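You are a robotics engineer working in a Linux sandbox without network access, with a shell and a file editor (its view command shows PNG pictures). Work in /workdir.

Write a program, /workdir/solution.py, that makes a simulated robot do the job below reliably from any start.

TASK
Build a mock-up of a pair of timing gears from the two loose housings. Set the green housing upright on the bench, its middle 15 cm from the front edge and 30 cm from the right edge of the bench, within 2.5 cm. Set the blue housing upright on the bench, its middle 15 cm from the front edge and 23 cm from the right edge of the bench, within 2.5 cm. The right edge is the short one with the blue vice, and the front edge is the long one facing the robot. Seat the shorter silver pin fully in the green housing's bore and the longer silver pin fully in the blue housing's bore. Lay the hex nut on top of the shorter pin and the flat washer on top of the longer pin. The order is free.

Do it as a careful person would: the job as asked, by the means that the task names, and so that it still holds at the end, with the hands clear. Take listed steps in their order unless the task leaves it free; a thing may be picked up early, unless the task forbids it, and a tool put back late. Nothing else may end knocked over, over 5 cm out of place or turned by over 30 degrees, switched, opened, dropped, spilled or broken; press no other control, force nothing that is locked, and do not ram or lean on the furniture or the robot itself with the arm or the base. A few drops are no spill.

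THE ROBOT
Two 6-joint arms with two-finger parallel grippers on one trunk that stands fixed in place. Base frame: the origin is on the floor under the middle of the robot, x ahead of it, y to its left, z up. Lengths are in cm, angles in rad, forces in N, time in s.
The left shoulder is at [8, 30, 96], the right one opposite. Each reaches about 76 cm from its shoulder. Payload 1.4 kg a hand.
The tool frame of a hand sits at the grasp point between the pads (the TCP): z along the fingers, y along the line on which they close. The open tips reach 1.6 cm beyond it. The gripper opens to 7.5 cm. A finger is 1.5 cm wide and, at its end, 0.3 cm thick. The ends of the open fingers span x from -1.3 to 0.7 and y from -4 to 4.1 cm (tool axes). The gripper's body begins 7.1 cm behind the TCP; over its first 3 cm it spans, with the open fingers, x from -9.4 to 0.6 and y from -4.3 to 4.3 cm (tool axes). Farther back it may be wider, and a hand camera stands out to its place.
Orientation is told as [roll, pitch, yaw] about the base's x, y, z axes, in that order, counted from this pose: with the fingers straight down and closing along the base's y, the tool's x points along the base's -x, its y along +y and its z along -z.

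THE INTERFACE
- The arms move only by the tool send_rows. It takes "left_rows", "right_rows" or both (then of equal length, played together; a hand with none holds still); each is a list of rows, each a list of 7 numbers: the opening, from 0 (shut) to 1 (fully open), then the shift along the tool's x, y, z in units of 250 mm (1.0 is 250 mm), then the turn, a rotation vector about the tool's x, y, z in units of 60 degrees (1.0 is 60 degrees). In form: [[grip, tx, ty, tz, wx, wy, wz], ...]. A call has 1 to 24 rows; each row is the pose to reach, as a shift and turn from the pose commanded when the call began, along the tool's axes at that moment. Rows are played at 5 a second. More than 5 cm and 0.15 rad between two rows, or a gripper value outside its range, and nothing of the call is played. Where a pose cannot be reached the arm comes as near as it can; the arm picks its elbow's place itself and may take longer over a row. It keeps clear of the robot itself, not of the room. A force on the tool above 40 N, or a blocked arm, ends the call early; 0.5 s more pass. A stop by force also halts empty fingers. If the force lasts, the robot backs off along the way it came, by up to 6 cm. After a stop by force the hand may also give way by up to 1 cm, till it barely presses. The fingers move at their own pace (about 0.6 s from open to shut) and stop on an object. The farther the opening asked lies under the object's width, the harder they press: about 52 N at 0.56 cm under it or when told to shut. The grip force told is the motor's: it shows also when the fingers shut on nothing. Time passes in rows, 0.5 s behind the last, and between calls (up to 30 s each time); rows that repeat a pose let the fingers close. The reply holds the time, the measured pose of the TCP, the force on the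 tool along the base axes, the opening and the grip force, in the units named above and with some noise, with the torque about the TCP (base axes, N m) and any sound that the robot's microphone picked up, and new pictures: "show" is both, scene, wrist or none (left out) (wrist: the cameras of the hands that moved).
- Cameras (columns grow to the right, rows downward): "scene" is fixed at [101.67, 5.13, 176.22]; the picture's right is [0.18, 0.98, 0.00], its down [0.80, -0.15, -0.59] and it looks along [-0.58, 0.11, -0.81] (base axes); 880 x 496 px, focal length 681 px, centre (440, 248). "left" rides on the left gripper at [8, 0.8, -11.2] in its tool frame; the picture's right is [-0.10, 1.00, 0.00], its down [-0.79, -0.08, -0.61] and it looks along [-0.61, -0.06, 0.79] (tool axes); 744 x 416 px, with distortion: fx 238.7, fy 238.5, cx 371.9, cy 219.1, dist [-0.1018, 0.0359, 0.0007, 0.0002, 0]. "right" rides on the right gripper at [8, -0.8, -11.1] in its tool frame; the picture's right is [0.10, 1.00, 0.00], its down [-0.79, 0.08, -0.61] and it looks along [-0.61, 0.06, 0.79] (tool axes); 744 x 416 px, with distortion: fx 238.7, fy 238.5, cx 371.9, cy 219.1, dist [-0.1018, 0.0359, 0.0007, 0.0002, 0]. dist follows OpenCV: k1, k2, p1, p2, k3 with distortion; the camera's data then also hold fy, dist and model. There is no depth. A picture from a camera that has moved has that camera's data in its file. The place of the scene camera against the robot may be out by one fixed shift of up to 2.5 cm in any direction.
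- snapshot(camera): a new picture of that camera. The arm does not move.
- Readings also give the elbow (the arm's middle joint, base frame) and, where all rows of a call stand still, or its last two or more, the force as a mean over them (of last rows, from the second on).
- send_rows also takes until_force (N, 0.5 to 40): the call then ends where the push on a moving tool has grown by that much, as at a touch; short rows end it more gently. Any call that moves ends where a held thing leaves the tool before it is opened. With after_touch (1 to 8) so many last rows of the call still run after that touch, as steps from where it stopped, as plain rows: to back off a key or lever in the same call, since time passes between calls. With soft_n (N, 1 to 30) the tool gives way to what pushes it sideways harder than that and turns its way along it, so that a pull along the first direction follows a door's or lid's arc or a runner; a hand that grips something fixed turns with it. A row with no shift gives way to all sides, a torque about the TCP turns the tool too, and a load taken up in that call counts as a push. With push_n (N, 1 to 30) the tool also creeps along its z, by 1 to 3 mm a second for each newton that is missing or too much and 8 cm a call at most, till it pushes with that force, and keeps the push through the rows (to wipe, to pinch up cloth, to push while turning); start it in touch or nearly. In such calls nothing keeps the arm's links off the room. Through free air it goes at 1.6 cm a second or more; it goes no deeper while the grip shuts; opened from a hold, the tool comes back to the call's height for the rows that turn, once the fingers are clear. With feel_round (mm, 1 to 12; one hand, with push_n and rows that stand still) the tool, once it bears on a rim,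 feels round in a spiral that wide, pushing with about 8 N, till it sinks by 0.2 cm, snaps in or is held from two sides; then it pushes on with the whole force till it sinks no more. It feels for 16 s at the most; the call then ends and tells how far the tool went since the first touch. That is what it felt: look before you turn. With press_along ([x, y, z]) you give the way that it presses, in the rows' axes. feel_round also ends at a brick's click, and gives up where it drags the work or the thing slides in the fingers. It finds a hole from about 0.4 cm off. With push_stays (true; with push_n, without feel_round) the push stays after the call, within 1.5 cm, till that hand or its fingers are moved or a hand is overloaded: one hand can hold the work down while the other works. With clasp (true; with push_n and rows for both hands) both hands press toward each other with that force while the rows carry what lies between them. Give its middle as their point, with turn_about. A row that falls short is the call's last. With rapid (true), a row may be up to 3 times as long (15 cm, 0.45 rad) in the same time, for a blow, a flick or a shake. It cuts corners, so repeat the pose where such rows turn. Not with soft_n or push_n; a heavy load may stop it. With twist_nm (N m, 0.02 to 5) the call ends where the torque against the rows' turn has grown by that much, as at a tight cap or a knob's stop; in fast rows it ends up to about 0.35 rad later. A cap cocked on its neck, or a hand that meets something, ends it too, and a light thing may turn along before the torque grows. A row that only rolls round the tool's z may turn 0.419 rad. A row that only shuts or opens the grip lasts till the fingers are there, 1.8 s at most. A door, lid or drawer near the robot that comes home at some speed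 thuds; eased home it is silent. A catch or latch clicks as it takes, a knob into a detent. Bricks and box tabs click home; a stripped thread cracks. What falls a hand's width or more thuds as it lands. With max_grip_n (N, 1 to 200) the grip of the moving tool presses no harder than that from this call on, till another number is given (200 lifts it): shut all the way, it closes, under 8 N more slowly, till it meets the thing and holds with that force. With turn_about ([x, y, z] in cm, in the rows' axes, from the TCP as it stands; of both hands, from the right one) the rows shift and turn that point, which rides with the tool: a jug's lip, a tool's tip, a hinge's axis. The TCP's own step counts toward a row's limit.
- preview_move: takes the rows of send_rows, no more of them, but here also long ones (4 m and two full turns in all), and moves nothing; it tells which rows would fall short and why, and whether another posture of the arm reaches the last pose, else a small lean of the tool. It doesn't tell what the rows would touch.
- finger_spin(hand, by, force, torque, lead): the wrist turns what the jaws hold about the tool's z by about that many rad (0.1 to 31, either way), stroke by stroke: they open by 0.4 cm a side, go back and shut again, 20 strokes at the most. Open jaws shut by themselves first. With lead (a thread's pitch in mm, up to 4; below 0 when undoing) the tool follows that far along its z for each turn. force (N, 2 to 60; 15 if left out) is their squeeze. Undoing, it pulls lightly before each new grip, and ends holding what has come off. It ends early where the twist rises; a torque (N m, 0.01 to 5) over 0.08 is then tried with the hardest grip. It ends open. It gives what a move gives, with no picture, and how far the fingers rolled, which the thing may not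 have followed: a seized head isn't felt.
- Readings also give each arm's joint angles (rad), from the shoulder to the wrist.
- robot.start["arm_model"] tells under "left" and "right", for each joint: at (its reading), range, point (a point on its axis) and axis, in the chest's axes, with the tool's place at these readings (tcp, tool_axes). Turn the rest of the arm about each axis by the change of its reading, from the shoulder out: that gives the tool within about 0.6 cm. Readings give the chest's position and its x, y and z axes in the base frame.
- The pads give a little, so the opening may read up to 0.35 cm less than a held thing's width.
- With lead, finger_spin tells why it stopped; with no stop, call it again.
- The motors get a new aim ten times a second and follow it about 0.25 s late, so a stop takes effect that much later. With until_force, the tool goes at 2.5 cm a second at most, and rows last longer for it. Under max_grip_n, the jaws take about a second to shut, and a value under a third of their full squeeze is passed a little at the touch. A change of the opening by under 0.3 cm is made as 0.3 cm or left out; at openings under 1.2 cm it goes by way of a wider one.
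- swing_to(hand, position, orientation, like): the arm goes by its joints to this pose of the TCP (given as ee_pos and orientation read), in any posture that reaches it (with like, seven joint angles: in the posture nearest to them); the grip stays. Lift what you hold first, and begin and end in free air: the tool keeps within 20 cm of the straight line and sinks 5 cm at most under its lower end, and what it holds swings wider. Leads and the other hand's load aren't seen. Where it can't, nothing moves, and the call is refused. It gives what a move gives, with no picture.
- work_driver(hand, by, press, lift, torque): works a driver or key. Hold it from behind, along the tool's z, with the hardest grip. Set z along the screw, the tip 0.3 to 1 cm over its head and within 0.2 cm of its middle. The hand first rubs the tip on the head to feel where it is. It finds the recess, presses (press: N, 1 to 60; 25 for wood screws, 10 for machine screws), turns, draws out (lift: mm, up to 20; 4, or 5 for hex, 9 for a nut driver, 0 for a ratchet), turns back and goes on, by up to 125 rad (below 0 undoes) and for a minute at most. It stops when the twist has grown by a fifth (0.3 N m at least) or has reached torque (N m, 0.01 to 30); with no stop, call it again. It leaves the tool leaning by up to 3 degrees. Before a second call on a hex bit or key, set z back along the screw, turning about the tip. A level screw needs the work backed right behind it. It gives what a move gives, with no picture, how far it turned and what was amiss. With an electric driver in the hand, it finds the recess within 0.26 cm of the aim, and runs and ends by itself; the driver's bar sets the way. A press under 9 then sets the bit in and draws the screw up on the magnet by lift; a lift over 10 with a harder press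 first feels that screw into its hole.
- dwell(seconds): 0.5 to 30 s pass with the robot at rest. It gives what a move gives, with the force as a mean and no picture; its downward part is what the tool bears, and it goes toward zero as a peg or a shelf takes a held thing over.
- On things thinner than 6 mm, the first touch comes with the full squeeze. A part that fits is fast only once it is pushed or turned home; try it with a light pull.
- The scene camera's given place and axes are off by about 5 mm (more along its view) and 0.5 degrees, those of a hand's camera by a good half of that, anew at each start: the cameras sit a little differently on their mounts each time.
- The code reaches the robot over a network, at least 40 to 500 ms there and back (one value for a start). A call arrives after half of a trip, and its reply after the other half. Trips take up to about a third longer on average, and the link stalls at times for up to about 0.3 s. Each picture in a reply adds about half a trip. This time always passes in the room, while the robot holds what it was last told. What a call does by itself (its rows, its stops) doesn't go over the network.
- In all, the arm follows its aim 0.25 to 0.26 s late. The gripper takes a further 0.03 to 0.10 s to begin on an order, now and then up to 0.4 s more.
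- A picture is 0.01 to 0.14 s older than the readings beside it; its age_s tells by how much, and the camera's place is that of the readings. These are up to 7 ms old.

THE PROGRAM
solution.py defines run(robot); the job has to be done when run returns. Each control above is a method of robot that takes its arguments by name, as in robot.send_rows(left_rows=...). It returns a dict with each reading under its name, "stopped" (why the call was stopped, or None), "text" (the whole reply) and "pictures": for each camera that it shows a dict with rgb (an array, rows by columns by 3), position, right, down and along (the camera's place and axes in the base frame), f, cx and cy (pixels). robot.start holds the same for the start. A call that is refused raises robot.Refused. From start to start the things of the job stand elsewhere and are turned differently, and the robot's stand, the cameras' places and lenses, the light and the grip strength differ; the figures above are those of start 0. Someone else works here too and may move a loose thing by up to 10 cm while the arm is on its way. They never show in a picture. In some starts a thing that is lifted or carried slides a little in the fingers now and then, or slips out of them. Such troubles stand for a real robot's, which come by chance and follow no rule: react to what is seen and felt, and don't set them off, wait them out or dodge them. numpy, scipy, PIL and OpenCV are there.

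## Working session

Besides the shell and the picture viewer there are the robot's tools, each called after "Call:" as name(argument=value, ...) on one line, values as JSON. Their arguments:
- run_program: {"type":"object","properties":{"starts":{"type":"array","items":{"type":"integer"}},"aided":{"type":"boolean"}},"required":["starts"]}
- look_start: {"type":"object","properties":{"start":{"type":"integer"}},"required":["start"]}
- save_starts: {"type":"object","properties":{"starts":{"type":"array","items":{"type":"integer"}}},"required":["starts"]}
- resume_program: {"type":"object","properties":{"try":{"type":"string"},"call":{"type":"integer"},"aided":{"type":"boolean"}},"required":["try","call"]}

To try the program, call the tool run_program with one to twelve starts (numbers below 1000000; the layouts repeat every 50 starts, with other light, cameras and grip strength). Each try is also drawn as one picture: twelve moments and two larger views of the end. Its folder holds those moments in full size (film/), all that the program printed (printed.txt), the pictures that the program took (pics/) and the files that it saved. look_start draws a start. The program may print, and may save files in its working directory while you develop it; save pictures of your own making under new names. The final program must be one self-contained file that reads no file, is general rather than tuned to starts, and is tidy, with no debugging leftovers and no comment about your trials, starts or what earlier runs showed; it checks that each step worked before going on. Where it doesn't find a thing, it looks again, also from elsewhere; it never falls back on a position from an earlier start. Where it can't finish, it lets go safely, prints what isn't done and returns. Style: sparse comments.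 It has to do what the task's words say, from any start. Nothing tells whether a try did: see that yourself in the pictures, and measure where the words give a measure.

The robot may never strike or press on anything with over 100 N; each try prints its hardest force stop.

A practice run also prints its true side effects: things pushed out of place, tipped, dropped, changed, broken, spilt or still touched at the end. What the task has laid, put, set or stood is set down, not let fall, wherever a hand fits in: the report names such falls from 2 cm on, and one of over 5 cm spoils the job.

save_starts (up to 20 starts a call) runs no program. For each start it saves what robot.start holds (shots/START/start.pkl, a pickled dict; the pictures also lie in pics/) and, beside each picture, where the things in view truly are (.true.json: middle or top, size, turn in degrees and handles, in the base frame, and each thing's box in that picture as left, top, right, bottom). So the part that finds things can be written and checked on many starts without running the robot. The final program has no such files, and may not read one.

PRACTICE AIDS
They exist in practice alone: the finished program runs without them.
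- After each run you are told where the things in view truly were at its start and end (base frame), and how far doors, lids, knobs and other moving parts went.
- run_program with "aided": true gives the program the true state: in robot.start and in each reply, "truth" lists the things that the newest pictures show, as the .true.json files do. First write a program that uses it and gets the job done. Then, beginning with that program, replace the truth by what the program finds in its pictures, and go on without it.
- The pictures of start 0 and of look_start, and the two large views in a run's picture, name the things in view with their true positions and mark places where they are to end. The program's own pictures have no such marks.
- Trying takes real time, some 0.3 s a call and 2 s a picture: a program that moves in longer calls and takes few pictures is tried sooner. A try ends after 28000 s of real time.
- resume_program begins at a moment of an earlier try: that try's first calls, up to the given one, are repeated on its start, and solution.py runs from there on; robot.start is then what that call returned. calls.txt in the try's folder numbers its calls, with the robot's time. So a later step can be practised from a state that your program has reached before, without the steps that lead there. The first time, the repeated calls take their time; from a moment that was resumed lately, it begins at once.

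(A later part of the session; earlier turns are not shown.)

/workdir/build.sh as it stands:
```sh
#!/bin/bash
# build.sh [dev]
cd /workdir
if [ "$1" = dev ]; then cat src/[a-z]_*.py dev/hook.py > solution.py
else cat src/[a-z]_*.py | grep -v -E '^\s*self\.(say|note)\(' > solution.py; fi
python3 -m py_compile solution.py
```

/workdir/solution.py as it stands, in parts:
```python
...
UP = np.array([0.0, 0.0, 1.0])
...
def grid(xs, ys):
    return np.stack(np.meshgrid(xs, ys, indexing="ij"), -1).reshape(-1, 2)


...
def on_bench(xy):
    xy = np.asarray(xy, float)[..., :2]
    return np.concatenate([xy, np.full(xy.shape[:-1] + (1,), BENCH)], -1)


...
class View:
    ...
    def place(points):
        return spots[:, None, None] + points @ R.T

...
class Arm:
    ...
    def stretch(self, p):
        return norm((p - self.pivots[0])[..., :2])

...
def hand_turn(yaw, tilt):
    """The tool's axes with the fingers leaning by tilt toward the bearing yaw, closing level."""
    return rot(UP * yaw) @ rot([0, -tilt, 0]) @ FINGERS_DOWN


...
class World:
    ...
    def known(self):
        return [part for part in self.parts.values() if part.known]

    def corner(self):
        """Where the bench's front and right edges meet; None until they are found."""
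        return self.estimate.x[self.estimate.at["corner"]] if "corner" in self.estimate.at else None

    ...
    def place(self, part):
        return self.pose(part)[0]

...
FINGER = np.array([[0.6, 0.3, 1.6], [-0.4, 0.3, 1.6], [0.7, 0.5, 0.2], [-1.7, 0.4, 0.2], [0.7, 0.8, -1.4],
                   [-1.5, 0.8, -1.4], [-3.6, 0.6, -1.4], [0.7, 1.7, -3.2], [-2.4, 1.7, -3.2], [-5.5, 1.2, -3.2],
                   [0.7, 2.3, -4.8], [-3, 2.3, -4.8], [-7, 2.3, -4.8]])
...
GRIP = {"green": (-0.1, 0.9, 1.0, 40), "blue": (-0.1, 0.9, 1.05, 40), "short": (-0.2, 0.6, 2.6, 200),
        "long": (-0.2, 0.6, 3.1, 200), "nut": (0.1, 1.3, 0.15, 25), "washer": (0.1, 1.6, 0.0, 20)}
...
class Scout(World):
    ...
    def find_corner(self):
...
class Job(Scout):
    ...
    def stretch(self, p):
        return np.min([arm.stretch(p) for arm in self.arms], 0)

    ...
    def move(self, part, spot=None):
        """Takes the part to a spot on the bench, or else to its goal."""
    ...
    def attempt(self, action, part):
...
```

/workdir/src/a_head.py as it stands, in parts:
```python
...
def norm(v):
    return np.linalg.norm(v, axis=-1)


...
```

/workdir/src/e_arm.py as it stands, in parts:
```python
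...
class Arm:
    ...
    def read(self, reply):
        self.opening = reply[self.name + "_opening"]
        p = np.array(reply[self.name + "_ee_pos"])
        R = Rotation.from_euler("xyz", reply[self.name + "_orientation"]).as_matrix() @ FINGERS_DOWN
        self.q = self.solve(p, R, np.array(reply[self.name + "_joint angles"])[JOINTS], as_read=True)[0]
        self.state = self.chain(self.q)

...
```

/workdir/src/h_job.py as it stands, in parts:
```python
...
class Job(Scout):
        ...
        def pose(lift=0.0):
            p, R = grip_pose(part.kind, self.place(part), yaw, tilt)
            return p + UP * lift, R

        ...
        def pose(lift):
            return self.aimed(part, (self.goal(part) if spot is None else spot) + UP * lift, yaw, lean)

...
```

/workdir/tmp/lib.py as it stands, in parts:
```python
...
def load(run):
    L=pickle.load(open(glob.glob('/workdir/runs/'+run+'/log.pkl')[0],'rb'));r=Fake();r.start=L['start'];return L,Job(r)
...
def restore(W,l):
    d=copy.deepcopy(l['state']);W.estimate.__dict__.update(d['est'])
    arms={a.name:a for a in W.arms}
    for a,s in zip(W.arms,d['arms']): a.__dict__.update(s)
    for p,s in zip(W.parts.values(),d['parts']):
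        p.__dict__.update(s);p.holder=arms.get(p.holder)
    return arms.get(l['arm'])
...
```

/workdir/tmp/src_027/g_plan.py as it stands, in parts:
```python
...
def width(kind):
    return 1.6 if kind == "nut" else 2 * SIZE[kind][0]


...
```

Call:
run_program(starts=[32,33,34,35,36,37,71,81,70,72,73,74], aided=true)

```text
start 32: the program ran to its end; ended at 419 s after 233 calls; force stops 0; side effects: none; picture: runs/029_start32/film.png
truly, at the start (base frame, cm): spare bearing housing middle [46.1, 13.5, 83.0], turned 5.0 degrees; right bench top top [51.0, 34.0, 82.0], turned -90.0 degrees; chipped bearing housing middle [43.4, -19.8, 83.1], turned -34.0 degrees; short aluminium pin middle [49.5, 28.9, 84.4], turned -41.0 degrees; bore top [46.1, 13.5, 82.0], turned 25.0 degrees; aluminium pin middle [54.2, -18.7, 84.8], turned 51.0 degrees; bore top [43.4, -19.8, 82.0], turned -46.0 degrees; nut middle [40.8, 3.8, 82.4], turned 15.0 degrees; washer middle [38.5, -0.1, 82.1], turned 76.0 degrees; vice screw bar middle [75.0, -32.5, 86.6], turned to 0.0 degrees (shut 0.0, open 200.0); vice jaw middle [75.0, -23.7, 88.4], slid to 0.0 (shut 0.0, open 8.0); parts scale tare button middle [66.4, 25.5, 83.9], slid to -0.0 (shut 0.0, open 0.2)
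truly, at the end (base frame, cm): spare bearing housing middle [51.8, 4.1, 83.0], turned -4.0 degrees; right bench top top [51.0, 34.0, 82.0], turned -90.0 degrees; chipped bearing housing middle [52.0, -3.3, 83.1], turned -19.0 degrees; short aluminium pin middle [51.8, 4.0, 84.4], turned -69.0 degrees; bore top [51.8, 4.1, 82.0], turned 16.0 degrees; aluminium pin middle [52.0, -3.4, 84.8], turned 67.0 degrees; bore top [52.0, -3.3, 82.0], turned -31.0 degrees; nut middle [52.0, 4.0, 87.2], turned 30.0 degrees; washer middle [52.2, -3.3, 87.8], turned 75.0 degrees; parts scale tare button middle [66.4, 25.5, 83.9], slid to -0.0 (shut 0.0, open 0.2)
truly, parts that move: vice screw bar turns from 0 (shut) to 200 (open) degrees: 0 at the start, 0 to 0 on the way, 0 at the end; vice jaw slides from 0 (shut) to 80 (open) mm: 0 at the start, 0 to 0 on the way, 0 at the end; parts scale tare button slides from 0 (shut) to 2 (open) mm: -0 at the start, -0 to -0 on the way, -0 at the end; spray bottle trigger turns from 0 (shut) to 20 (open) degrees: -0 at the start, -0 to -0 on the way, -0 at the end
blue 0.3 green 0.2 short 0.1 z2.4 long 0.1 z2.8 nut 0.2 z5.2 washer 0.2 z5.8
looks 64 cpu 30 ['SLIP', 'washer it slipped out']

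start 33: the program ran to its end; ended at 359 s after 219 calls; force stops 0; side effects: none; picture: runs/029_start33/film.png
truly, at the start (base frame, cm): spare bearing housing middle [49.4, 6.5, 83.0], turned -39.0 degrees; right bench top top [51.0, 29.0, 82.0], turned -90.0 degrees; chipped bearing housing middle [47.0, -25.5, 83.1], turned 3.0 degrees; short aluminium pin middle [54.4, 24.7, 84.4], turned 80.0 degrees; bore top [49.4, 6.5, 82.0], turned -19.0 degrees; aluminium pin middle [52.3, -16.1, 84.8], turned 112.0 degrees; bore top [47.0, -25.5, 82.0], turned -9.0 degrees; nut middle [38.2, 0.3, 82.4], turned -134.0 degrees; washer middle [42.0, -6.6, 82.1], turned -88.0 degrees; parts scale tare button middle [66.4, 20.5, 83.9], slid to -0.0 (shut 0.0, open 0.2); pad of batch cards middle [70.0, 45.0, 82.4], turned -93.0 degrees; parts scale middle [75.0, 26.0, 82.9], turned -90.0 degrees; sponge middle [69.0, 8.0, 83.6]; rubber stamp middle [81.0, 45.0, 85.9], turned -86.0 degrees
truly, at the end (base frame, cm): spare bearing housing middle [52.3, -0.9, 83.0], turned -63.0 degrees; right bench top top [51.0, 29.0, 82.0], turned -90.0 degrees; chipped bearing housing middle [52.0, -8.2, 83.1], turned 21.0 degrees; short aluminium pin middle [52.4, -0.9, 84.4], turned 39.0 degrees; bore top [52.3, -0.9, 82.0], turned -43.0 degrees; aluminium pin middle [52.0, -8.2, 84.8], turned 123.0 degrees; bore top [52.0, -8.2, 82.0], turned 9.0 degrees; nut middle [52.2, -1.0, 87.2], turned -148.0 degrees; washer middle [51.8, -8.4, 87.8], turned -96.0 degrees; parts scale tare button middle [66.4, 20.5, 83.9], slid to -0.0 (shut 0.0, open 0.2)
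truly, parts that move: parts scale tare button slides from 0 (shut) to 2 (open) mm: -0 at the start, -0 to -0 on the way, -0 at the end; vice jaw slides from 0 (shut) to 80 (open) mm: 0 at the start, 0 to 0 on the way, 0 at the end; vice screw bar turns from 0 (shut) to 200 (open) degrees: 0 at the start, 0 to 0 on the way, 0 at the end; spray bottle trigger turns from 0 (shut) to 20 (open) degrees: -0 at the start, -0 to -0 on the way, -0 at the end
blue 0.2 green 0.3 short 0.1 z2.4 long 0.0 z2.8 nut 0.2 z5.2 washer 0.3 z5.8
looks 66 cpu 34 []

start 34: the program ran to its end; ended at 407 s after 252 calls; force stops 0; side effects: none; picture: runs/029_start34/film.png
truly, at the start (base frame, cm): spare bearing housing middle [46.3, 23.3, 83.0], turned -16.0 degrees; right bench top top [51.0, 29.0, 82.0], turned -90.0 degrees; chipped bearing housing middle [45.3, -11.7, 83.1], turned 98.0 degrees; short aluminium pin middle [54.3, 6.4, 84.4], turned 79.0 degrees; bore top [46.3, 23.3, 82.0], turned 4.0 degrees; aluminium pin middle [64.5, -22.9, 84.8], turned -62.0 degrees; bore top [45.3, -11.7, 82.0], turned 86.0 degrees; nut middle [41.5, 15.3, 82.4], turned -53.0 degrees; washer middle [41.8, -4.5, 82.1], turned 41.0 degrees
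truly, at the end (base frame, cm): spare bearing housing middle [52.1, -1.0, 83.0], turned -19.0 degrees; right bench top top [51.0, 29.0, 82.0], turned -90.0 degrees; chipped bearing housing middle [52.1, -8.1, 83.1], turned 105.0 degrees; short aluminium pin middle [52.1, -1.0, 84.4], turned 71.0 degrees; bore top [52.1, -1.0, 82.0], turned 1.0 degrees; aluminium pin middle [52.1, -8.1, 84.8], turned -34.0 degrees; bore top [52.1, -8.1, 82.0], turned 93.0 degrees; nut middle [52.1, -1.1, 87.2], turned -94.0 degrees; washer middle [52.1, -8.1, 87.8], turned 43.0 degrees; parts scale tare button middle [66.4, 20.5, 83.9], slid to -0.0 (shut 0.0, open 0.2)
truly, parts that move: parts scale tare button slides from 0 (shut) to 2 (open) mm: -0 at the start, -0 to -0 on the way, -0 at the end; vice jaw slides from 0 (shut) to 80 (open) mm: 0 at the start, 0 to 0 on the way, 0 at the end; spray bottle trigger turns from 0 (shut) to 20 (open) degrees: -0 at the start, -0 to -0 on the way, -0 at the end; vice screw bar turns from 0 (shut) to 200 (open) degrees: 0 at the start, 0 to 0 on the way, 0 at the end; third right small parts cabinet drawer slides from 0 (shut) to 125 (open) mm: 0 at the start, 0 to 0 on the way, 0 at the end; bottom right small parts cabinet drawer slides from 0 (shut) to 125 (open) mm: 0 at the start, 0 to 0 on the way, 0 at the end
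blue 0.1 green 0.1 short 0.0 z2.4 long 0.0 z2.8 nut 0.1 z5.2 washer 0.0 z5.8
looks 75 cpu 36 ['SLIP', 'washer it slipped out', 'SLIP', 'washer it slipped out']

start 35: the program ran to its end; ended at 350 s after 203 calls; force stops 0; side effects: none; picture: runs/029_start35/film.png
truly, at the start (base frame, cm): spare bearing housing middle [51.2, 19.8, 83.0], turned 8.0 degrees; right bench top top [51.0, 34.0, 82.0], turned -90.0 degrees; chipped bearing housing middle [49.1, -12.7, 83.1], turned -108.0 degrees; short aluminium pin middle [57.2, 25.9, 84.4], turned 24.0 degrees; bore top [51.2, 19.8, 82.0], turned 28.0 degrees; aluminium pin middle [63.3, 1.8, 84.8], turned 177.0 degrees; bore top [49.1, -12.7, 82.0], turned -120.0 degrees; nut middle [45.7, -2.5, 82.4], turned -97.0 degrees; washer middle [42.0, -7.5, 82.1], turned -16.0 degrees; vice screw bar middle [75.0, -32.5, 86.6], turned to 0.0 degrees (shut 0.0, open 200.0); vice jaw middle [75.0, -23.7, 88.4], slid to 0.0 (shut 0.0, open 8.0)
truly, at the end (base frame, cm): spare bearing housing middle [51.8, 4.2, 83.0], turned -15.0 degrees; right bench top top [51.0, 34.0, 82.0], turned -90.0 degrees; chipped bearing housing middle [51.7, -3.1, 83.1], turned -99.0 degrees; short aluminium pin middle [51.9, 4.2, 84.4], turned -2.0 degrees; bore top [51.8, 4.2, 82.0], turned 5.0 degrees; aluminium pin middle [51.7, -3.1, 84.8], turned 152.0 degrees; bore top [51.7, -3.1, 82.0], turned -111.0 degrees; nut middle [51.8, 4.3, 87.2], turned -89.0 degrees; washer middle [51.5, -3.3, 87.8], turned -16.0 degrees; parts scale tare button middle [66.4, 25.5, 83.9], slid to -0.0 (shut 0.0, open 0.2)
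truly, parts that move: vice screw bar turns from 0 (shut) to 200 (open) degrees: 0 at the start, 0 to 0 on the way, 0 at the end; vice jaw slides from 0 (shut) to 80 (open) mm: 0 at the start, 0 to 0 on the way, 0 at the end; parts scale tare button slides from 0 (shut) to 2 (open) mm: -0 at the start, -0 to -0 on the way, -0 at the end; spray bottle trigger turns from 0 (shut) to 20 (open) degrees: -0 at the start, -0 to -0 on the way, -0 at the end
blue 0.3 green 0.3 short 0.1 z2.4 long 0.0 z2.8 nut 0.1 z5.2 washer 0.3 z5.8
looks 61 cpu 31 []

start 36: the program ran to its end; ended at 411 s after 227 calls; force stops 0; side effects: none; picture: runs/029_start36/film.png
truly, at the start (base frame, cm): spare bearing housing middle [44.4, 30.5, 83.0], turned -135.0 degrees; right bench top top [46.0, 34.0, 82.0], turned -90.0 degrees; chipped bearing housing middle [44.3, -15.2, 83.1], turned 5.0 degrees; short aluminium pin middle [55.0, 28.1, 84.4], turned 129.0 degrees; bore top [44.4, 30.5, 82.0], turned -115.0 degrees; aluminium pin middle [55.5, -10.3, 84.8], turned -174.0 degrees; bore top [44.3, -15.2, 82.0], turned -7.0 degrees; nut middle [51.2, 10.1, 82.4], turned -58.0 degrees; washer middle [35.7, -2.7, 82.1], turned -125.0 degrees; vice screw bar middle [70.0, -32.5, 86.6], turned to 0.0 degrees (shut 0.0, open 200.0); vice jaw middle [70.0, -23.7, 88.4], slid to 0.0 (shut 0.0, open 8.0)
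truly, at the end (base frame, cm): spare bearing housing middle [46.6, 3.7, 83.0], turned -168.0 degrees; right bench top top [46.0, 34.0, 82.0], turned -90.0 degrees; chipped bearing housing middle [47.2, -3.4, 83.1], turned 16.0 degrees; short aluminium pin middle [46.6, 3.7, 84.4], turned 85.0 degrees; bore top [46.6, 3.7, 82.0], turned -148.0 degrees; aluminium pin middle [47.2, -3.3, 84.8], turned -141.0 degrees; bore top [47.2, -3.4, 82.0], turned 4.0 degrees; nut middle [46.5, 3.7, 87.2], turned -70.0 degrees; washer middle [47.2, -3.5, 87.8], turned -133.0 degrees; parts scale tare button middle [61.4, 25.5, 83.9], slid to -0.0 (shut 0.0, open 0.2)
truly, parts that move: vice screw bar turns from 0 (shut) to 200 (open) degrees: 0 at the start, 0 to 0 on the way, 0 at the end; vice jaw slides from 0 (shut) to 80 (open) mm: 0 at the start, 0 to 0 on the way, 0 at the end; parts scale tare button slides from 0 (shut) to 2 (open) mm: -0 at the start, -0 to -0 on the way, -0 at the end; spray bottle trigger turns from 0 (shut) to 20 (open) degrees: -0 at the start, -0 to -0 on the way, -0 at the end; press ram slides from 0 (shut) to 36 (open) mm: 0 at the start, 0 to 0 on the way, 0 at the end
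blue 0.4 green 0.5 short 0.0 z2.4 long 0.1 z2.8 nut 0.1 z5.2 washer 0.2 z5.8
looks 67 cpu 32 []

start 37: the program ran to its end; ended at 349 s after 202 calls; force stops 0; side effects: none; picture: runs/029_start37/film.png
truly, at the start (base frame, cm): spare bearing housing middle [43.0, 18.1, 83.0], turned 19.0 degrees; right bench top top [46.0, 24.0, 82.0], turned -90.0 degrees; chipped bearing housing middle [40.4, -28.5, 83.1], turned -79.0 degrees; short aluminium pin middle [47.6, 2.2, 84.4], turned 37.0 degrees; bore top [43.0, 18.1, 82.0], turned 39.0 degrees; aluminium pin middle [57.7, -32.0, 84.8], turned 160.0 degrees; bore top [40.4, -28.5, 82.0], turned -91.0 degrees; nut middle [36.9, 8.2, 82.4], turned -29.0 degrees; washer middle [39.0, -12.1, 82.1], turned -105.0 degrees; parts scale tare button middle [61.4, 15.5, 83.9], slid to -0.0 (shut 0.0, open 0.2); pad of batch cards middle [65.0, 40.0, 82.4], turned -93.0 degrees; vice jaw middle [70.0, -33.7, 88.4], slid to 0.0 (shut 0.0, open 8.0)
truly, at the end (base frame, cm): spare bearing housing middle [47.0, -5.7, 83.0], turned -4.0 degrees; right bench top top [46.0, 24.0, 82.0], turned -90.0 degrees; chipped bearing housing middle [47.0, -13.2, 83.1], turned -59.0 degrees; short aluminium pin middle [47.1, -5.6, 84.4], turned 30.0 degrees; bore top [47.0, -5.7, 82.0], turned 16.0 degrees; aluminium pin middle [47.0, -13.2, 84.8], turned -176.0 degrees; bore top [47.0, -13.2, 82.0], turned -71.0 degrees; nut middle [47.0, -5.7, 87.2], turned -29.0 degrees; washer middle [47.0, -13.4, 87.8], turned -112.0 degrees; parts scale tare button middle [61.4, 15.5, 83.9], slid to -0.0 (shut 0.0, open 0.2); pad of batch cards middle [65.0, 40.0, 82.4], turned -93.0 degrees; vice jaw middle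 [70.0, -33.7, 88.4], slid to 0.0 (shut 0.0, open 8.0)
truly, parts that move: parts scale tare button slides from 0 (shut) to 2 (open) mm: -0 at the start, -0 to -0 on the way, -0 at the end; vice jaw slides from 0 (shut) to 80 (open) mm: 0 at the start, 0 to 0 on the way, 0 at the end; vice screw bar turns from 0 (shut) to 200 (open) degrees: 0 at the start, 0 to 0 on the way, 0 at the end; spray bottle trigger turns from 0 (shut) to 20 (open) degrees: -0 at the start, -0 to -0 on the way, -0 at the end
blue 0.2 green 0.3 short 0.1 z2.4 long 0.0 z2.8 nut 0.1 z5.2 washer 0.2 z5.8
looks 62 cpu 28 []

start 71: the program ran to its end; ended at 382 s after 229 calls; force stops 0; side effects: none; picture: runs/029_start71/film.png
truly, at the start (base frame, cm): spare bearing housing middle [45.4, 8.2, 83.0], turned -53.0 degrees; right bench top top [51.0, 34.0, 82.0], turned -90.0 degrees; chipped bearing housing middle [43.1, -17.1, 83.1], turned 89.0 degrees; short aluminium pin middle [53.0, 24.3, 84.4], turned -150.0 degrees; bore top [45.4, 8.2, 82.0], turned -33.0 degrees; aluminium pin middle [61.4, 1.7, 84.8], turned -95.0 degrees; bore top [43.1, -17.1, 82.0], turned 77.0 degrees; nut middle [38.5, -1.2, 82.4], turned 75.0 degrees; washer middle [40.0, 2.6, 82.1], turned 170.0 degrees; vice screw bar middle [75.0, -32.5, 86.6], turned to 0.0 degrees (shut 0.0, open 200.0); vice jaw middle [75.0, -23.7, 88.4], slid to 0.0 (shut 0.0, open 8.0); parts scale tare button middle [66.4, 25.5, 83.9], slid to -0.0 (shut 0.0, open 0.2); sponge middle [69.0, 13.0, 83.6]
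truly, at the end (base frame, cm): spare bearing housing middle [52.1, 4.2, 83.0], turned -63.0 degrees; right bench top top [51.0, 34.0, 82.0], turned -90.0 degrees; chipped bearing housing middle [52.5, -3.5, 83.1], turned 102.0 degrees; short aluminium pin middle [52.1, 4.2, 84.4], turned -173.0 degrees; bore top [52.1, 4.2, 82.0], turned -43.0 degrees; aluminium pin middle [52.5, -3.4, 84.8], turned -124.0 degrees; bore top [52.5, -3.5, 82.0], turned 90.0 degrees; nut middle [52.0, 4.0, 87.2], turned 91.0 degrees; washer middle [52.1, -3.7, 87.8], turned 157.0 degrees; parts scale tare button middle [66.4, 25.5, 83.9], slid to -0.0 (shut 0.0, open 0.2)
truly, parts that move: vice screw bar turns from 0 (shut) to 200 (open) degrees: 0 at the start, 0 to 0 on the way, 0 at the end; vice jaw slides from 0 (shut) to 80 (open) mm: 0 at the start, 0 to 0 on the way, 0 at the end; parts scale tare button slides from 0 (shut) to 2 (open) mm: -0 at the start, -0 to -0 on the way, -0 at the end; spray bottle trigger turns from 0 (shut) to 20 (open) degrees: -0 at the start, -0 to -0 on the way, -0 at the end
blue 0.7 green 0.2 short 0.0 z2.4 long 0.1 z2.8 nut 0.2 z5.2 washer 0.5 z5.8
looks 65 cpu 31 []

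start 81: the program ran to its end; ended at 369 s after 207 calls; force stops 0; side effects: none; picture: runs/029_start81/film.png
truly, at the start (base frame, cm): spare bearing housing middle [48.6, 6.9, 83.0], turned -179.0 degrees; right bench top top [51.0, 24.0, 82.0], turned -90.0 degrees; chipped bearing housing middle [48.8, -31.5, 83.1], turned -172.0 degrees; short aluminium pin middle [59.5, 11.6, 84.4], turned -115.0 degrees; bore top [48.6, 6.9, 82.0], turned -159.0 degrees; aluminium pin middle [60.9, -8.5, 84.8], turned 87.0 degrees; bore top [48.8, -31.5, 82.0], turned 176.0 degrees; nut middle [46.9, -5.8, 82.4], turned 119.0 degrees; washer middle [42.7, -9.0, 82.1], turned -56.0 degrees; parts scale tare button middle [66.4, 15.5, 83.9], slid to -0.0 (shut 0.0, open 0.2)
truly, at the end (base frame, cm): spare bearing housing middle [51.8, -6.0, 83.0], turned 167.0 degrees; right bench top top [51.0, 24.0, 82.0], turned -90.0 degrees; chipped bearing housing middle [51.5, -13.3, 83.1], turned -149.0 degrees; short aluminium pin middle [51.8, -6.0, 84.4], turned -134.0 degrees; bore top [51.8, -6.0, 82.0], turned -173.0 degrees; aluminium pin middle [51.5, -13.3, 84.8], turned 105.0 degrees; bore top [51.5, -13.3, 82.0], turned -161.0 degrees; nut middle [51.7, -6.0, 87.2], turned 149.0 degrees; washer middle [51.4, -13.5, 87.8], turned -65.0 degrees
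truly, parts that move: parts scale tare button slides from 0 (shut) to 2 (open) mm: -0 at the start, -0 to -0 on the way, -0 at the end; vice jaw slides from 0 (shut) to 80 (open) mm: 0 at the start, 0 to 0 on the way, 0 at the end; vice screw bar turns from 0 (shut) to 200 (open) degrees: 0 at the start, 0 to 0 on the way, 0 at the end; spray bottle trigger turns from 0 (shut) to 20 (open) degrees: -0 at the start, -0 to -0 on the way, -0 at the end
blue 0.6 green 0.2 short 0.0 z2.4 long 0.0 z2.8 nut 0.1 z5.2 washer 0.2 z5.8
looks 60 cpu 28 []

start 70: the program ran to its end; ended at 353 s after 203 calls; force stops 0; side effects: none; picture: runs/029_start70/film.png
truly, at the start (base frame, cm): spare bearing housing middle [45.0, 29.5, 83.0], turned -141.0 degrees; right bench top top [51.0, 34.0, 82.0], turned -90.0 degrees; chipped bearing housing middle [44.0, -11.0, 83.1], turned -1.0 degrees; short aluminium pin middle [51.7, 24.6, 84.4], turned -155.0 degrees; bore top [45.0, 29.5, 82.0], turned -121.0 degrees; aluminium pin middle [55.3, -16.2, 84.8], turned 47.0 degrees; bore top [44.0, -11.0, 82.0], turned -13.0 degrees; nut middle [44.3, -2.4, 82.4], turned 4.0 degrees; washer middle [41.0, 6.2, 82.1], turned -92.0 degrees; vice screw bar middle [75.0, -32.5, 86.6], turned to 0.0 degrees (shut 0.0, open 200.0); vice jaw middle [75.0, -23.7, 88.4], slid to 0.0 (shut 0.0, open 8.0)
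truly, at the end (base frame, cm): spare bearing housing middle [52.2, 4.1, 83.0], turned -170.0 degrees; right bench top top [51.0, 34.0, 82.0], turned -90.0 degrees; chipped bearing housing middle [51.9, -3.4, 83.1], turned 3.0 degrees; short aluminium pin middle [52.2, 4.2, 84.4], turned 177.0 degrees; bore top [52.2, 4.1, 82.0], turned -150.0 degrees; aluminium pin middle [51.9, -3.4, 84.8], turned 62.0 degrees; bore top [51.9, -3.4, 82.0], turned -9.0 degrees; nut middle [52.2, 4.3, 87.2], turned 30.0 degrees; washer middle [52.0, -3.8, 87.8], turned -105.0 degrees; parts scale tare button middle [66.4, 25.5, 83.9], slid to -0.0 (shut 0.0, open 0.2)
truly, parts that move: vice screw bar turns from 0 (shut) to 200 (open) degrees: 0 at the start, 0 to 0 on the way, 0 at the end; vice jaw slides from 0 (shut) to 80 (open) mm: 0 at the start, 0 to 0 on the way, 0 at the end; parts scale tare button slides from 0 (shut) to 2 (open) mm: -0 at the start, -0 to -0 on the way, -0 at the end; spray bottle trigger turns from 0 (shut) to 20 (open) degrees: -0 at the start, -0 to -0 on the way, -0 at the end
blue 0.4 green 0.2 short 0.1 z2.4 long 0.0 z2.8 nut 0.1 z5.2 washer 0.4 z5.8
looks 61 cpu 28 []

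start 72: the program ran to its end; ended at 342 s after 204 calls; force stops 0; side effects: none; picture: runs/029_start72/film.png
truly, at the start (base frame, cm): spare bearing housing middle [49.5, 11.9, 83.0], turned -180.0 degrees; right bench top top [56.0, 29.0, 82.0], turned -90.0 degrees; chipped bearing housing middle [50.4, -27.1, 83.1], turned 50.0 degrees; short aluminium pin middle [61.3, 13.1, 84.4], turned -22.0 degrees; bore top [49.5, 11.9, 82.0], turned -160.0 degrees; aluminium pin middle [68.2, -27.2, 84.8], turned -117.0 degrees; bore top [50.4, -27.1, 82.0], turned 38.0 degrees; nut middle [49.4, -6.6, 82.4], turned -143.0 degrees; washer middle [54.4, -14.7, 82.1], turned 151.0 degrees
truly, at the end (base frame, cm): spare bearing housing middle [56.5, -1.4, 83.0], turned 169.0 degrees; right bench top top [56.0, 29.0, 82.0], turned -90.0 degrees; chipped bearing housing middle [56.9, -8.4, 83.1], turned 69.0 degrees; short aluminium pin middle [56.5, -1.4, 84.4], turned -40.0 degrees; bore top [56.5, -1.4, 82.0], turned -171.0 degrees; aluminium pin middle [56.9, -8.4, 84.8], turned -97.0 degrees; bore top [56.9, -8.4, 82.0], turned 57.0 degrees; nut middle [56.4, -1.3, 87.2], turned -151.0 degrees; washer middle [57.1, -8.3, 87.8], turned 156.0 degrees
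truly, parts that move: vice jaw slides from 0 (shut) to 80 (open) mm: 0 at the start, 0 to 0 on the way, 0 at the end; vice screw bar turns from 0 (shut) to 200 (open) degrees: 0 at the start, 0 to 0 on the way, 0 at the end; parts scale tare button slides from 0 (shut) to 2 (open) mm: -0 at the start, -0 to -0 on the way, -0 at the end; spray bottle trigger turns from 0 (shut) to 20 (open) degrees: -0 at the start, -0 to -0 on the way, -0 at the end; third right small parts cabinet drawer slides from 0 (shut) to 125 (open) mm: 0 at the start, 0 to 0 on the way, 0 at the end; bottom right small parts cabinet drawer slides from 0 (shut) to 125 (open) mm: 0 at the start, 0 to 0 on the way, 0 at the end
blue 0.4 green 0.6 short 0.0 z2.4 long 0.0 z2.8 nut 0.1 z5.2 washer 0.2 z5.8
looks 59 cpu 30 []

start 73: the program ran to its end; ended at 415 s after 219 calls; force stops 0; side effects: none; picture: runs/029_start73/film.png
truly, at the start (base frame, cm): spare bearing housing middle [51.5, 17.2, 83.0], turned 170.0 degrees; right bench top top [56.0, 24.0, 82.0], turned -90.0 degrees; chipped bearing housing middle [52.8, -27.6, 83.1], turned -84.0 degrees; short aluminium pin middle [60.6, 21.0, 84.4], turned -38.0 degrees; bore top [51.5, 17.2, 82.0], turned -170.0 degrees; aluminium pin middle [59.6, -19.1, 84.8], turned -130.0 degrees; bore top [52.8, -27.6, 82.0], turned -96.0 degrees; nut middle [52.0, 1.3, 82.4], turned -111.0 degrees; washer middle [47.6, -18.9, 82.1], turned 131.0 degrees; parts scale tare button middle [71.4, 15.5, 83.9], slid to -0.0 (shut 0.0, open 0.2); pad of batch cards middle [75.0, 40.0, 82.4], turned -93.0 degrees; parts scale middle [80.0, 21.0, 82.9], turned -90.0 degrees; sponge middle [74.0, 3.0, 83.6]
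truly, at the end (base frame, cm): spare bearing housing middle [57.0, -5.4, 83.0], turned 160.0 degrees; right bench top top [56.0, 24.0, 82.0], turned -90.0 degrees; chipped bearing housing middle [56.8, -13.0, 83.1], turned -81.0 degrees; short aluminium pin middle [57.0, -5.5, 84.4], turned -64.0 degrees; bore top [57.0, -5.4, 82.0], turned -180.0 degrees; aluminium pin middle [56.8, -12.9, 84.8], turned -122.0 degrees; bore top [56.8, -13.0, 82.0], turned -93.0 degrees; nut middle [56.9, -5.6, 87.2], turned -155.0 degrees; washer middle [56.4, -13.1, 87.8], turned 133.0 degrees
truly, parts that move: parts scale tare button slides from 0 (shut) to 2 (open) mm: -0 at the start, -0 to -0 on the way, -0 at the end; vice jaw slides from 0 (shut) to 80 (open) mm: 0 at the start, 0 to 0 on the way, 0 at the end; vice screw bar turns from 0 (shut) to 200 (open) degrees: 0 at the start, 0 to 0 on the way, 0 at the end; spray bottle trigger turns from 0 (shut) to 20 (open) degrees: -0 at the start, -0 to -0 on the way, -0 at the end
blue 0.2 green 0.6 short 0.1 z2.4 long 0.1 z2.8 nut 0.1 z5.2 washer 0.4 z5.8
looks 64 cpu 31 []

start 74: the program ran to its end; ended at 418 s after 225 calls; force stops 0; side effects: none; picture: runs/029_start74/film.png
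truly, at the start (base frame, cm): spare bearing housing middle [49.3, 12.7, 83.0], turned -142.0 degrees; right bench top top [51.0, 29.0, 82.0], turned -90.0 degrees; chipped bearing housing middle [47.9, -13.6, 83.1], turned -174.0 degrees; short aluminium pin middle [59.7, 24.1, 84.4], turned 89.0 degrees; bore top [49.3, 12.7, 82.0], turned -122.0 degrees; aluminium pin middle [55.3, -27.3, 84.8], turned 1.0 degrees; bore top [47.9, -13.6, 82.0], turned 174.0 degrees; nut middle [41.3, 15.0, 82.4], turned -47.0 degrees; washer middle [45.4, -4.5, 82.1], turned 163.0 degrees; parts scale tare button middle [66.4, 20.5, 83.9], slid to -0.0 (shut 0.0, open 0.2)
truly, at the end (base frame, cm): spare bearing housing middle [52.2, -1.0, 83.0], turned -154.0 degrees; right bench top top [51.0, 29.0, 82.0], turned -90.0 degrees; chipped bearing housing middle [52.0, -8.2, 83.1], turned -171.0 degrees; short aluminium pin middle [52.2, -1.0, 84.4], turned 50.0 degrees; bore top [52.2, -1.0, 82.0], turned -134.0 degrees; aluminium pin middle [52.0, -8.2, 84.8], turned 24.0 degrees; bore top [52.0, -8.2, 82.0], turned 177.0 degrees; nut middle [52.3, -1.0, 87.2], turned -67.0 degrees; washer middle [52.3, -8.2, 87.8], turned 160.0 degrees; parts scale tare button middle [66.4, 20.5, 83.9], slid to -0.0 (shut 0.0, open 0.2)
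truly, parts that move: parts scale tare button slides from 0 (shut) to 2 (open) mm: -0 at the start, -0 to -0 on the way, -0 at the end; vice jaw slides from 0 (shut) to 80 (open) mm: 0 at the start, 0 to 0 on the way, 0 at the end; vice screw bar turns from 0 (shut) to 200 (open) degrees: 0 at the start, 0 to 0 on the way, 0 at the end; spray bottle trigger turns from 0 (shut) to 20 (open) degrees: -0 at the start, -0 to -0 on the way, -0 at the end
blue 0.2 green 0.2 short 0.0 z2.4 long 0.0 z2.8 nut 0.1 z5.2 washer 0.3 z5.8
looks 64 cpu 33 []
```

```bash
cd /workdir; grep -h -E "slipped|held thing" runs/029_*/out.txt | cut -c1-170; python3 tmp/trueslides.py $(ls runs | grep -E '^02[89]_') | cut -c1-200; python3 tmp/wg.py 024_start60 026_start155 027_start157 027_start161 029_start32 029_start34; echo; python3 tmp/wg.py $(ls runs | grep -E '^02[89]_' | grep -v -E 'start3[24]')
```

```text
   !! stopped call 181: stopped in row 10 (right hand): the held thing left the tool; the commanded pose is now the measured one
181 slipped 0.00 [45.7  -2.27 83.69] | T [-9.1  2.3] z-0.03 tilt 0
181 TROUBLE washer it slipped out | T [-9.1  2.3] z-0.03 tilt 0
   !! stopped call 186: stopped in row 6 (right hand): the held thing left the tool; the commanded pose is now the measured one
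186 slipped 0.00 [44.39 -5.4  83.42] | T [-8.6  3.2] z-0.03 tilt 0
186 TROUBLE washer it slipped out | T [-8.6  3.2] z-0.03 tilt 0
   !! stopped call 211: stopped in row 10 (right hand): the held thing left the tool; the commanded pose is now the measured one
211 slipped 0.38 [46.09 -5.97 88.64] | T [-6.2  3.1] z-0.03 tilt 0
211 TROUBLE washer it slipped out | T [-6.2  3.1] z-0.03 tilt 0
028_start21 134 short d [ 0.01  1.21 -0.06] z 1.4 -> 1.5 since grip 3.0..7.2 moved 14.3 open 2.38 56.8 tilt 0 rows 18
029_start32 181 washer d [2.44 2.09 0.92] z 1.1 -> -0.0 since grip 3.8..7.0 moved 4.6 open 0.0 4.7 tilt 0 rows 12
029_start32 182 washer d [ 1.92 -0.1   5.93] z -0.0 -> -0.0 since grip 7.0..9.6 moved 4.6 open 0.0 4.7 tilt 0 rows 9
029_start34 186 washer d [1.19 0.94 1.19] z 1.3 -> -0.0 since grip 3.4..5.4 moved 1.5 open 0.0 2.2 tilt 0 rows 10
029_start34 187 washer d [1.44 0.05 6.63] z -0.0 -> -0.0 since grip 5.4..7.8 moved 1.5 open 0.0 28.8 tilt 0 rows 9
029_start34 211 washer d [1.36 0.89 6.37] z 1.2 -> -0.0 since grip 5.6..8.5 moved 2.4 open 0.38 0.0 tilt 0 rows 13
029_start71 147 short d [ 0.11  1.1  -0.12] z 1.5 -> 1.5 since grip 3.1..7.3 moved 14.6 open 2.38 57.1 tilt 1 rows 18
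029_start71 152 short d [0.59 0.02 0.57] z 3.3 -> 3.0 since grip 12.4..15.8 moved 20.4 open 2.38 56.9 tilt 15 rows 12
24
024  60 r r47 tilt 10 roll  0.2 tip  0.01 push -0.66 x 0.05 y -0.23 hand out  0.00 up  0.00 washer out  0.00 open 2.26 
024  60 r r38 tilt 10 roll -0.3 tip  0.07 push -0.39 x 0.11 y  0.24 hand out  0.01 up -0.00 washer out  0.00 open 2.26 held x 0.03 z 1.78
026 155 r r41 tilt 10 roll  0.2 tip  0.12 push -0.41 x 0.24 y -0.15 hand out  0.00 up -0.00 washer out  0.00 open 2.26 
026 155 r r41 tilt 10 roll -0.2 tip  0.10 push -0.39 x 0.16 y  0.16 hand out -0.01 up  0.00 washer out  0.00 open 2.26 held x -0.07 z 1.67
027 157 r r49 tilt 15 roll -0.2 tip  0.08 push -0.65 x 0.44 y -0.20 hand out -0.00 up  0.00 washer out  0.00 open 2.24 
027 157 r r50 tilt 14 roll  0.4 tip  0.09 push -0.59 x -0.01 y -0.01 hand out  0.01 up  0.02 washer out  0.00 open 2.24 held x 0.01 z 1.83
027 161 r r37 tilt  9 roll  0.1 tip -0.02 push -0.37 x -0.07 y -0.07 hand out  0.00 up  0.00 washer out  0.00 open 2.26 
027 161 r r41 tilt  9 roll  0.1 tip  0.02 push -0.42 x -0.08 y -0.03 hand out  0.01 up -0.00 washer out  0.00 open 2.26 held x -0.15 z 1.74
029  32 r r44 tilt  9 roll  0.4 tip  0.07 push -0.39 x 0.08 y -0.18 hand out  0.00 up  0.01 washer out  0.00 open 2.3 
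029  32 r r46 tilt 10 roll -0.1 tip  0.03 push -0.53 x 0.35 y -0.08 hand out -0.00 up -0.01 washer out -0.08 open 2.24 held x 0.30 z 1.68
029  34 r r44 tilt 10 roll  0.4 tip  0.09 push -0.48 x 0.03 y  0.12 hand out  0.00 up  0.00 washer out  0.00 open 2.24 
029  34 r r45 tilt  9 roll -0.1 tip  0.04 push -0.58 x 0.30 y -0.05 hand out  0.01 up  0.00 washer out  0.00 open 2.24 
029  34 r r47 tilt 10 roll  0.2 tip  0.11 push -0.50 x 0.15 y -0.04 hand out -0.01 up  0.00 washer out  0.00 open 2.24 held x 0.05 z 1.81

028  20 r r50 tilt 14 roll  0.1 tip  0.09 push -0.56 x 0.07 y  0.02 hand out  0.00 up -0.00 washer out  0.00 open 2.24 held x 0.02 z 1.85
028  21 r r46 tilt  9 roll  0.4 tip  0.30 push -0.63 x 0.00 y -0.07 hand out  0.00 up -0.00 washer out  0.00 open 2.25 held x -0.06 z 1.99
028  22 r r50 tilt 15 roll -0.3 tip  0.09 push -0.39 x 0.21 y  0.05 hand out  0.00 up -0.00 washer out  0.00 open 2.24 held x 0.14 z 1.79
028  23 r r42 tilt 10 roll -0.1 tip  0.02 push -0.49 x 0.18 y  0.11 hand out  0.00 up  0.01 washer out  0.00 open 2.29 held x 0.10 z 1.78
028  24 r r46 tilt 10 roll  0.2 tip  0.04 push -0.61 x 0.32 y -0.12 hand out  0.00 up -0.01 washer out  0.00 open 2.27 held x 0.31 z 1.75
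028  25 r r37 tilt 10 roll  0.0 tip  0.05 push -0.34 x 0.04 y -0.14 hand out -0.00 up -0.00 washer out  0.00 open 2.26 held x -0.15 z 1.62
028  26 r r49 tilt 10 roll -0.2 tip  0.23 push -0.59 x 0.22 y  0.01 hand out  0.01 up  0.00 washer out  0.00 open 2.27 held x 0.10 z 1.84
028  27 r r40 tilt 10 roll  0.1 tip  0.05 push -0.33 x 0.22 y -0.11 hand out -0.00 up  0.00 washer out  0.00 open 2.26 held x 0.11 z 1.76
028  28 r r49 tilt 15 roll  0.3 tip  0.02 push -0.65 x 0.46 y -0.04 hand out  0.01 up -0.00 washer out  0.00 open 2.24 held x 0.41 z 1.63
028  29 r r41 tilt 10 roll  0.4 tip  0.12 push -0.39 x 0.23 y -0.11 hand out  0.00 up  0.00 washer out  0.00 open 2.3 held x 0.16 z 1.86
028  30 r r41 tilt 14 roll -0.4 tip  0.04 push -0.33 x 0.07 y  0.03 hand out  0.01 up -0.00 washer out  0.00 open 2.25 held x 0.04 z 1.84
028  31 r r42 tilt  9 roll  0.0 tip  0.04 push -0.40 x 0.20 y -0.03 hand out -0.02 up -0.01 washer out  0.00 open 2.29 held x 0.10 z 1.73
029  33 r r43 tilt 10 roll -0.5 tip  0.13 push -0.39 x 0.16 y -0.12 hand out -0.00 up  0.00 washer out  0.00 open 2.3 held x 0.15 z 1.87
029  35 r r43 tilt 10 roll -0.4 tip  0.04 push -0.41 x 0.39 y -0.03 hand out -0.01 up  0.00 washer out  0.00 open 2.24 held x 0.31 z 1.70
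029  36 r r40 tilt 10 roll  0.3 tip  0.12 push -0.44 x 0.19 y  0.05 hand out  0.00 up  0.00 washer out  0.00 open 2.23 held x 0.20 z 1.87
029  37 r r37 tilt  9 roll -0.1 tip  0.07 push -0.34 x 0.05 y -0.06 hand out  0.02 up  0.01 washer out  0.00 open 2.26 held x 0.07 z 1.75
029  70 r r50 tilt 15 roll  0.4 tip  0.19 push -0.46 x 0.30 y -0.08 hand out -0.05 up  0.00 washer out -0.14 open 2.27 held x 0.22 z 1.97
029  71 r r46 tilt 10 roll  0.4 tip  0.27 push -0.65 x 0.46 y -0.04 hand out -0.01 up -0.00 washer out  0.00 open 2.27 held x 0.38 z 1.90
029  72 r r50 tilt 15 roll  0.3 tip  0.13 push -0.47 x 0.42 y -0.08 hand out  0.04 up -0.00 washer out  0.10 open 2.26 held x 0.40 z 1.79
029  73 r r42 tilt 10 roll  0.1 tip -0.01 push -0.45 x 0.15 y  0.05 hand out  0.01 up  0.01 washer out  0.00 open 2.28 held x 0.11 z 1.72
029  74 r r46 tilt 10 roll  0.2 tip -0.02 push -0.59 x 0.35 y -0.06 hand out  0.00 up  0.00 washer out  0.00 open 2.25 held x 0.24 z 1.62
029  81 r r42 tilt 10 roll -0.2 tip  0.04 push -0.41 x 0.22 y -0.07 hand out  0.00 up -0.00 washer out  0.00 open 2.32 held x 0.15 z 1.76
```

```bash
cd /workdir; cat > tmp/small.py <<'E'
# true drop of held parts in the fingers from the grip to the end of the carry
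exec(open('/workdir/tmp/lib.py').read())
import os
for run in sorted(os.listdir('/workdir/runs')):
    if run[:3] not in('024','025','026','027','028','029') or not os.path.exists('/workdir/runs/'+run+'/log.pkl'): continue
    L,W=load(run);restore(W,L['looks'][-1]);out=[]
    for a in W.arms:
        W.estimate.x[W.estimate.at[a.blocks[1]]]=0
        held=None
        for i,(name,kw,rep,T) in enumerate(L['calls']):
            if a.name+'_rows' not in kw: continue
            if kw[a.name+'_rows'][-1][0]!=0:
                if held: out.append((held[3],held[0],np.array(held[2])))
                held=None;continue
            a.read(rep);p,R=a.pose();rel={k:(np.array(t[0])-p)@R for k,t in T.items()}
            if held is None:
                k=min([k for k in rel if abs(width(k)-.1-rep[a.name+'_opening'])<.3] or rel,key=lambda k:norm(rel[k]));held=[k,rel[k],[0],i]
            held[2].append((rel[held[0]]-held[1])[2])
    out.sort(key=lambda o:o[0])
    s=' '.join('%s %.1f'%(k[:2],min(np.diff(d).max(),9)) for _,k,d in out)
    big=[np.diff(d).max()>.33 for _,k,d in out]
    if any(big): print(run,s)
E
python3 tmp/small.py
```

```text
024_start60 bl 0.0 gr 0.2 lo 0.1 sh 0.3 nu 0.2 wa 0.6 wa 0.1
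024_start64 bl 0.1 gr 0.1 lo 0.4 sh 0.2 nu 0.1 wa 0.1
024_start67 bl 0.2 gr 0.1 lo 0.4 sh 0.2 nu 0.2 wa 0.1
025_start110 bl 0.1 gr 0.1 lo 0.1 sh 0.4 nu 0.1 wa 0.1
026_start117 bl 0.1 gr 0.1 lo 0.5 sh 0.2 nu 0.2 wa 0.2
026_start119 bl 0.1 gr 0.1 lo 1.6 bl 0.1 gr 0.0 sh 0.1 lo 1.1 lo 0.2 nu 0.1 wa 0.1
026_start150 bl 0.1 gr 0.1 lo 1.2 sh 0.2 lo 0.1 nu 0.2 wa 0.1
026_start151 bl 0.1 gr 0.5 lo 0.1 sh 0.1 nu 0.2 wa 0.1 sh 0.0 nu 0.1
026_start155 bl 0.0 gr 0.1 lo 0.1 sh 0.1 nu 0.1 wa 6.6 wa 0.2
027_start157 bl 0.1 gr 0.0 lo 0.2 sh 0.2 nu 0.1 wa 6.3 wa 0.2
027_start160 bl 0.1 gr 0.1 lo 0.2 sh 0.3 nu 0.2 wa 0.1
027_start161 bl 0.1 gr 0.1 lo 0.1 sh 0.1 nu 0.1 wa 5.2 wa 0.0
028_start21 bl 0.0 gr 0.2 lo 0.2 sh 0.6 nu 0.2 wa 0.1
028_start27 bl 0.5 gr 0.0 lo 0.1 sh 0.1 nu 0.1 wa 0.2
029_start32 bl 0.1 gr 0.5 lo 0.1 sh 0.1 nu 0.1 wa 6.0 wa 0.1
029_start34 bl 0.1 gr 0.1 lo 0.1 sh 0.1 nu 0.2 wa 6.6 wa 6.4 wa 0.0
029_start71 bl 0.1 gr 0.1 lo 0.2 sh 0.6 nu 0.2 wa 0.1
029_start72 bl 0.1 gr 0.1 lo 0.1 sh 0.2 nu 0.2 wa 0.3
```

```bash
cd /workdir; cat > dev/exp_washer.py <<'E'

def grip_pose(kind, foot, yaw, tilt):
    x, z, tips, _ = GRIP[kind]
    R = hand_turn(yaw, tilt)
    return foot - R @ [x, 0, z] * [1, 1, 0] + UP * (tips - (R @ FINGER[0])[2]), R
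def work(self):
    parts = list(self.parts.values())
    for part in parts[:2]: self.attempt(self.find, part)
    self.find_corner()
    for part in parts[2:]: self.attempt(self.find, part)
    w=self.parts['washer'];res=[]
    self.TRIES=99
    for x in (-0.25,-0.1,-0.4,0.35):
      for force in (6,20,45):
        GRIP['washer']=(x,1.6,0.0,force)
        if not w.sure: self.attempt(self.find,w)
        if not w.sure: break
        spots=on_bench(self.corner()+grid(np.arange(5,13,1.0),np.arange(8,40,1.0)))
        room=norm(spots[:,None]-on_bench([self.place(o) for o in self.known() if o is not w])).min(1)
        cost=abs(norm(spots-self.place(w))-7)+3*np.maximum(8-room,0)+np.maximum(self.stretch(spots)-44,0)
        n=len(w.failures)
        self.attempt(lambda w:self.move(w,spots[np.argmin(cost)]),w)
        res.append('%.2f/%d:%s'%(x,force,'ok' if len(w.failures)==n else w.failures[-1][:12]))
    print(' '.join(res));EVENTS.clear()
Job.work=work
E
./build.sh dev; cat dev/exp_washer.py >> solution.py; python3 -m py_compile solution.py
```

```text
(no output)
```

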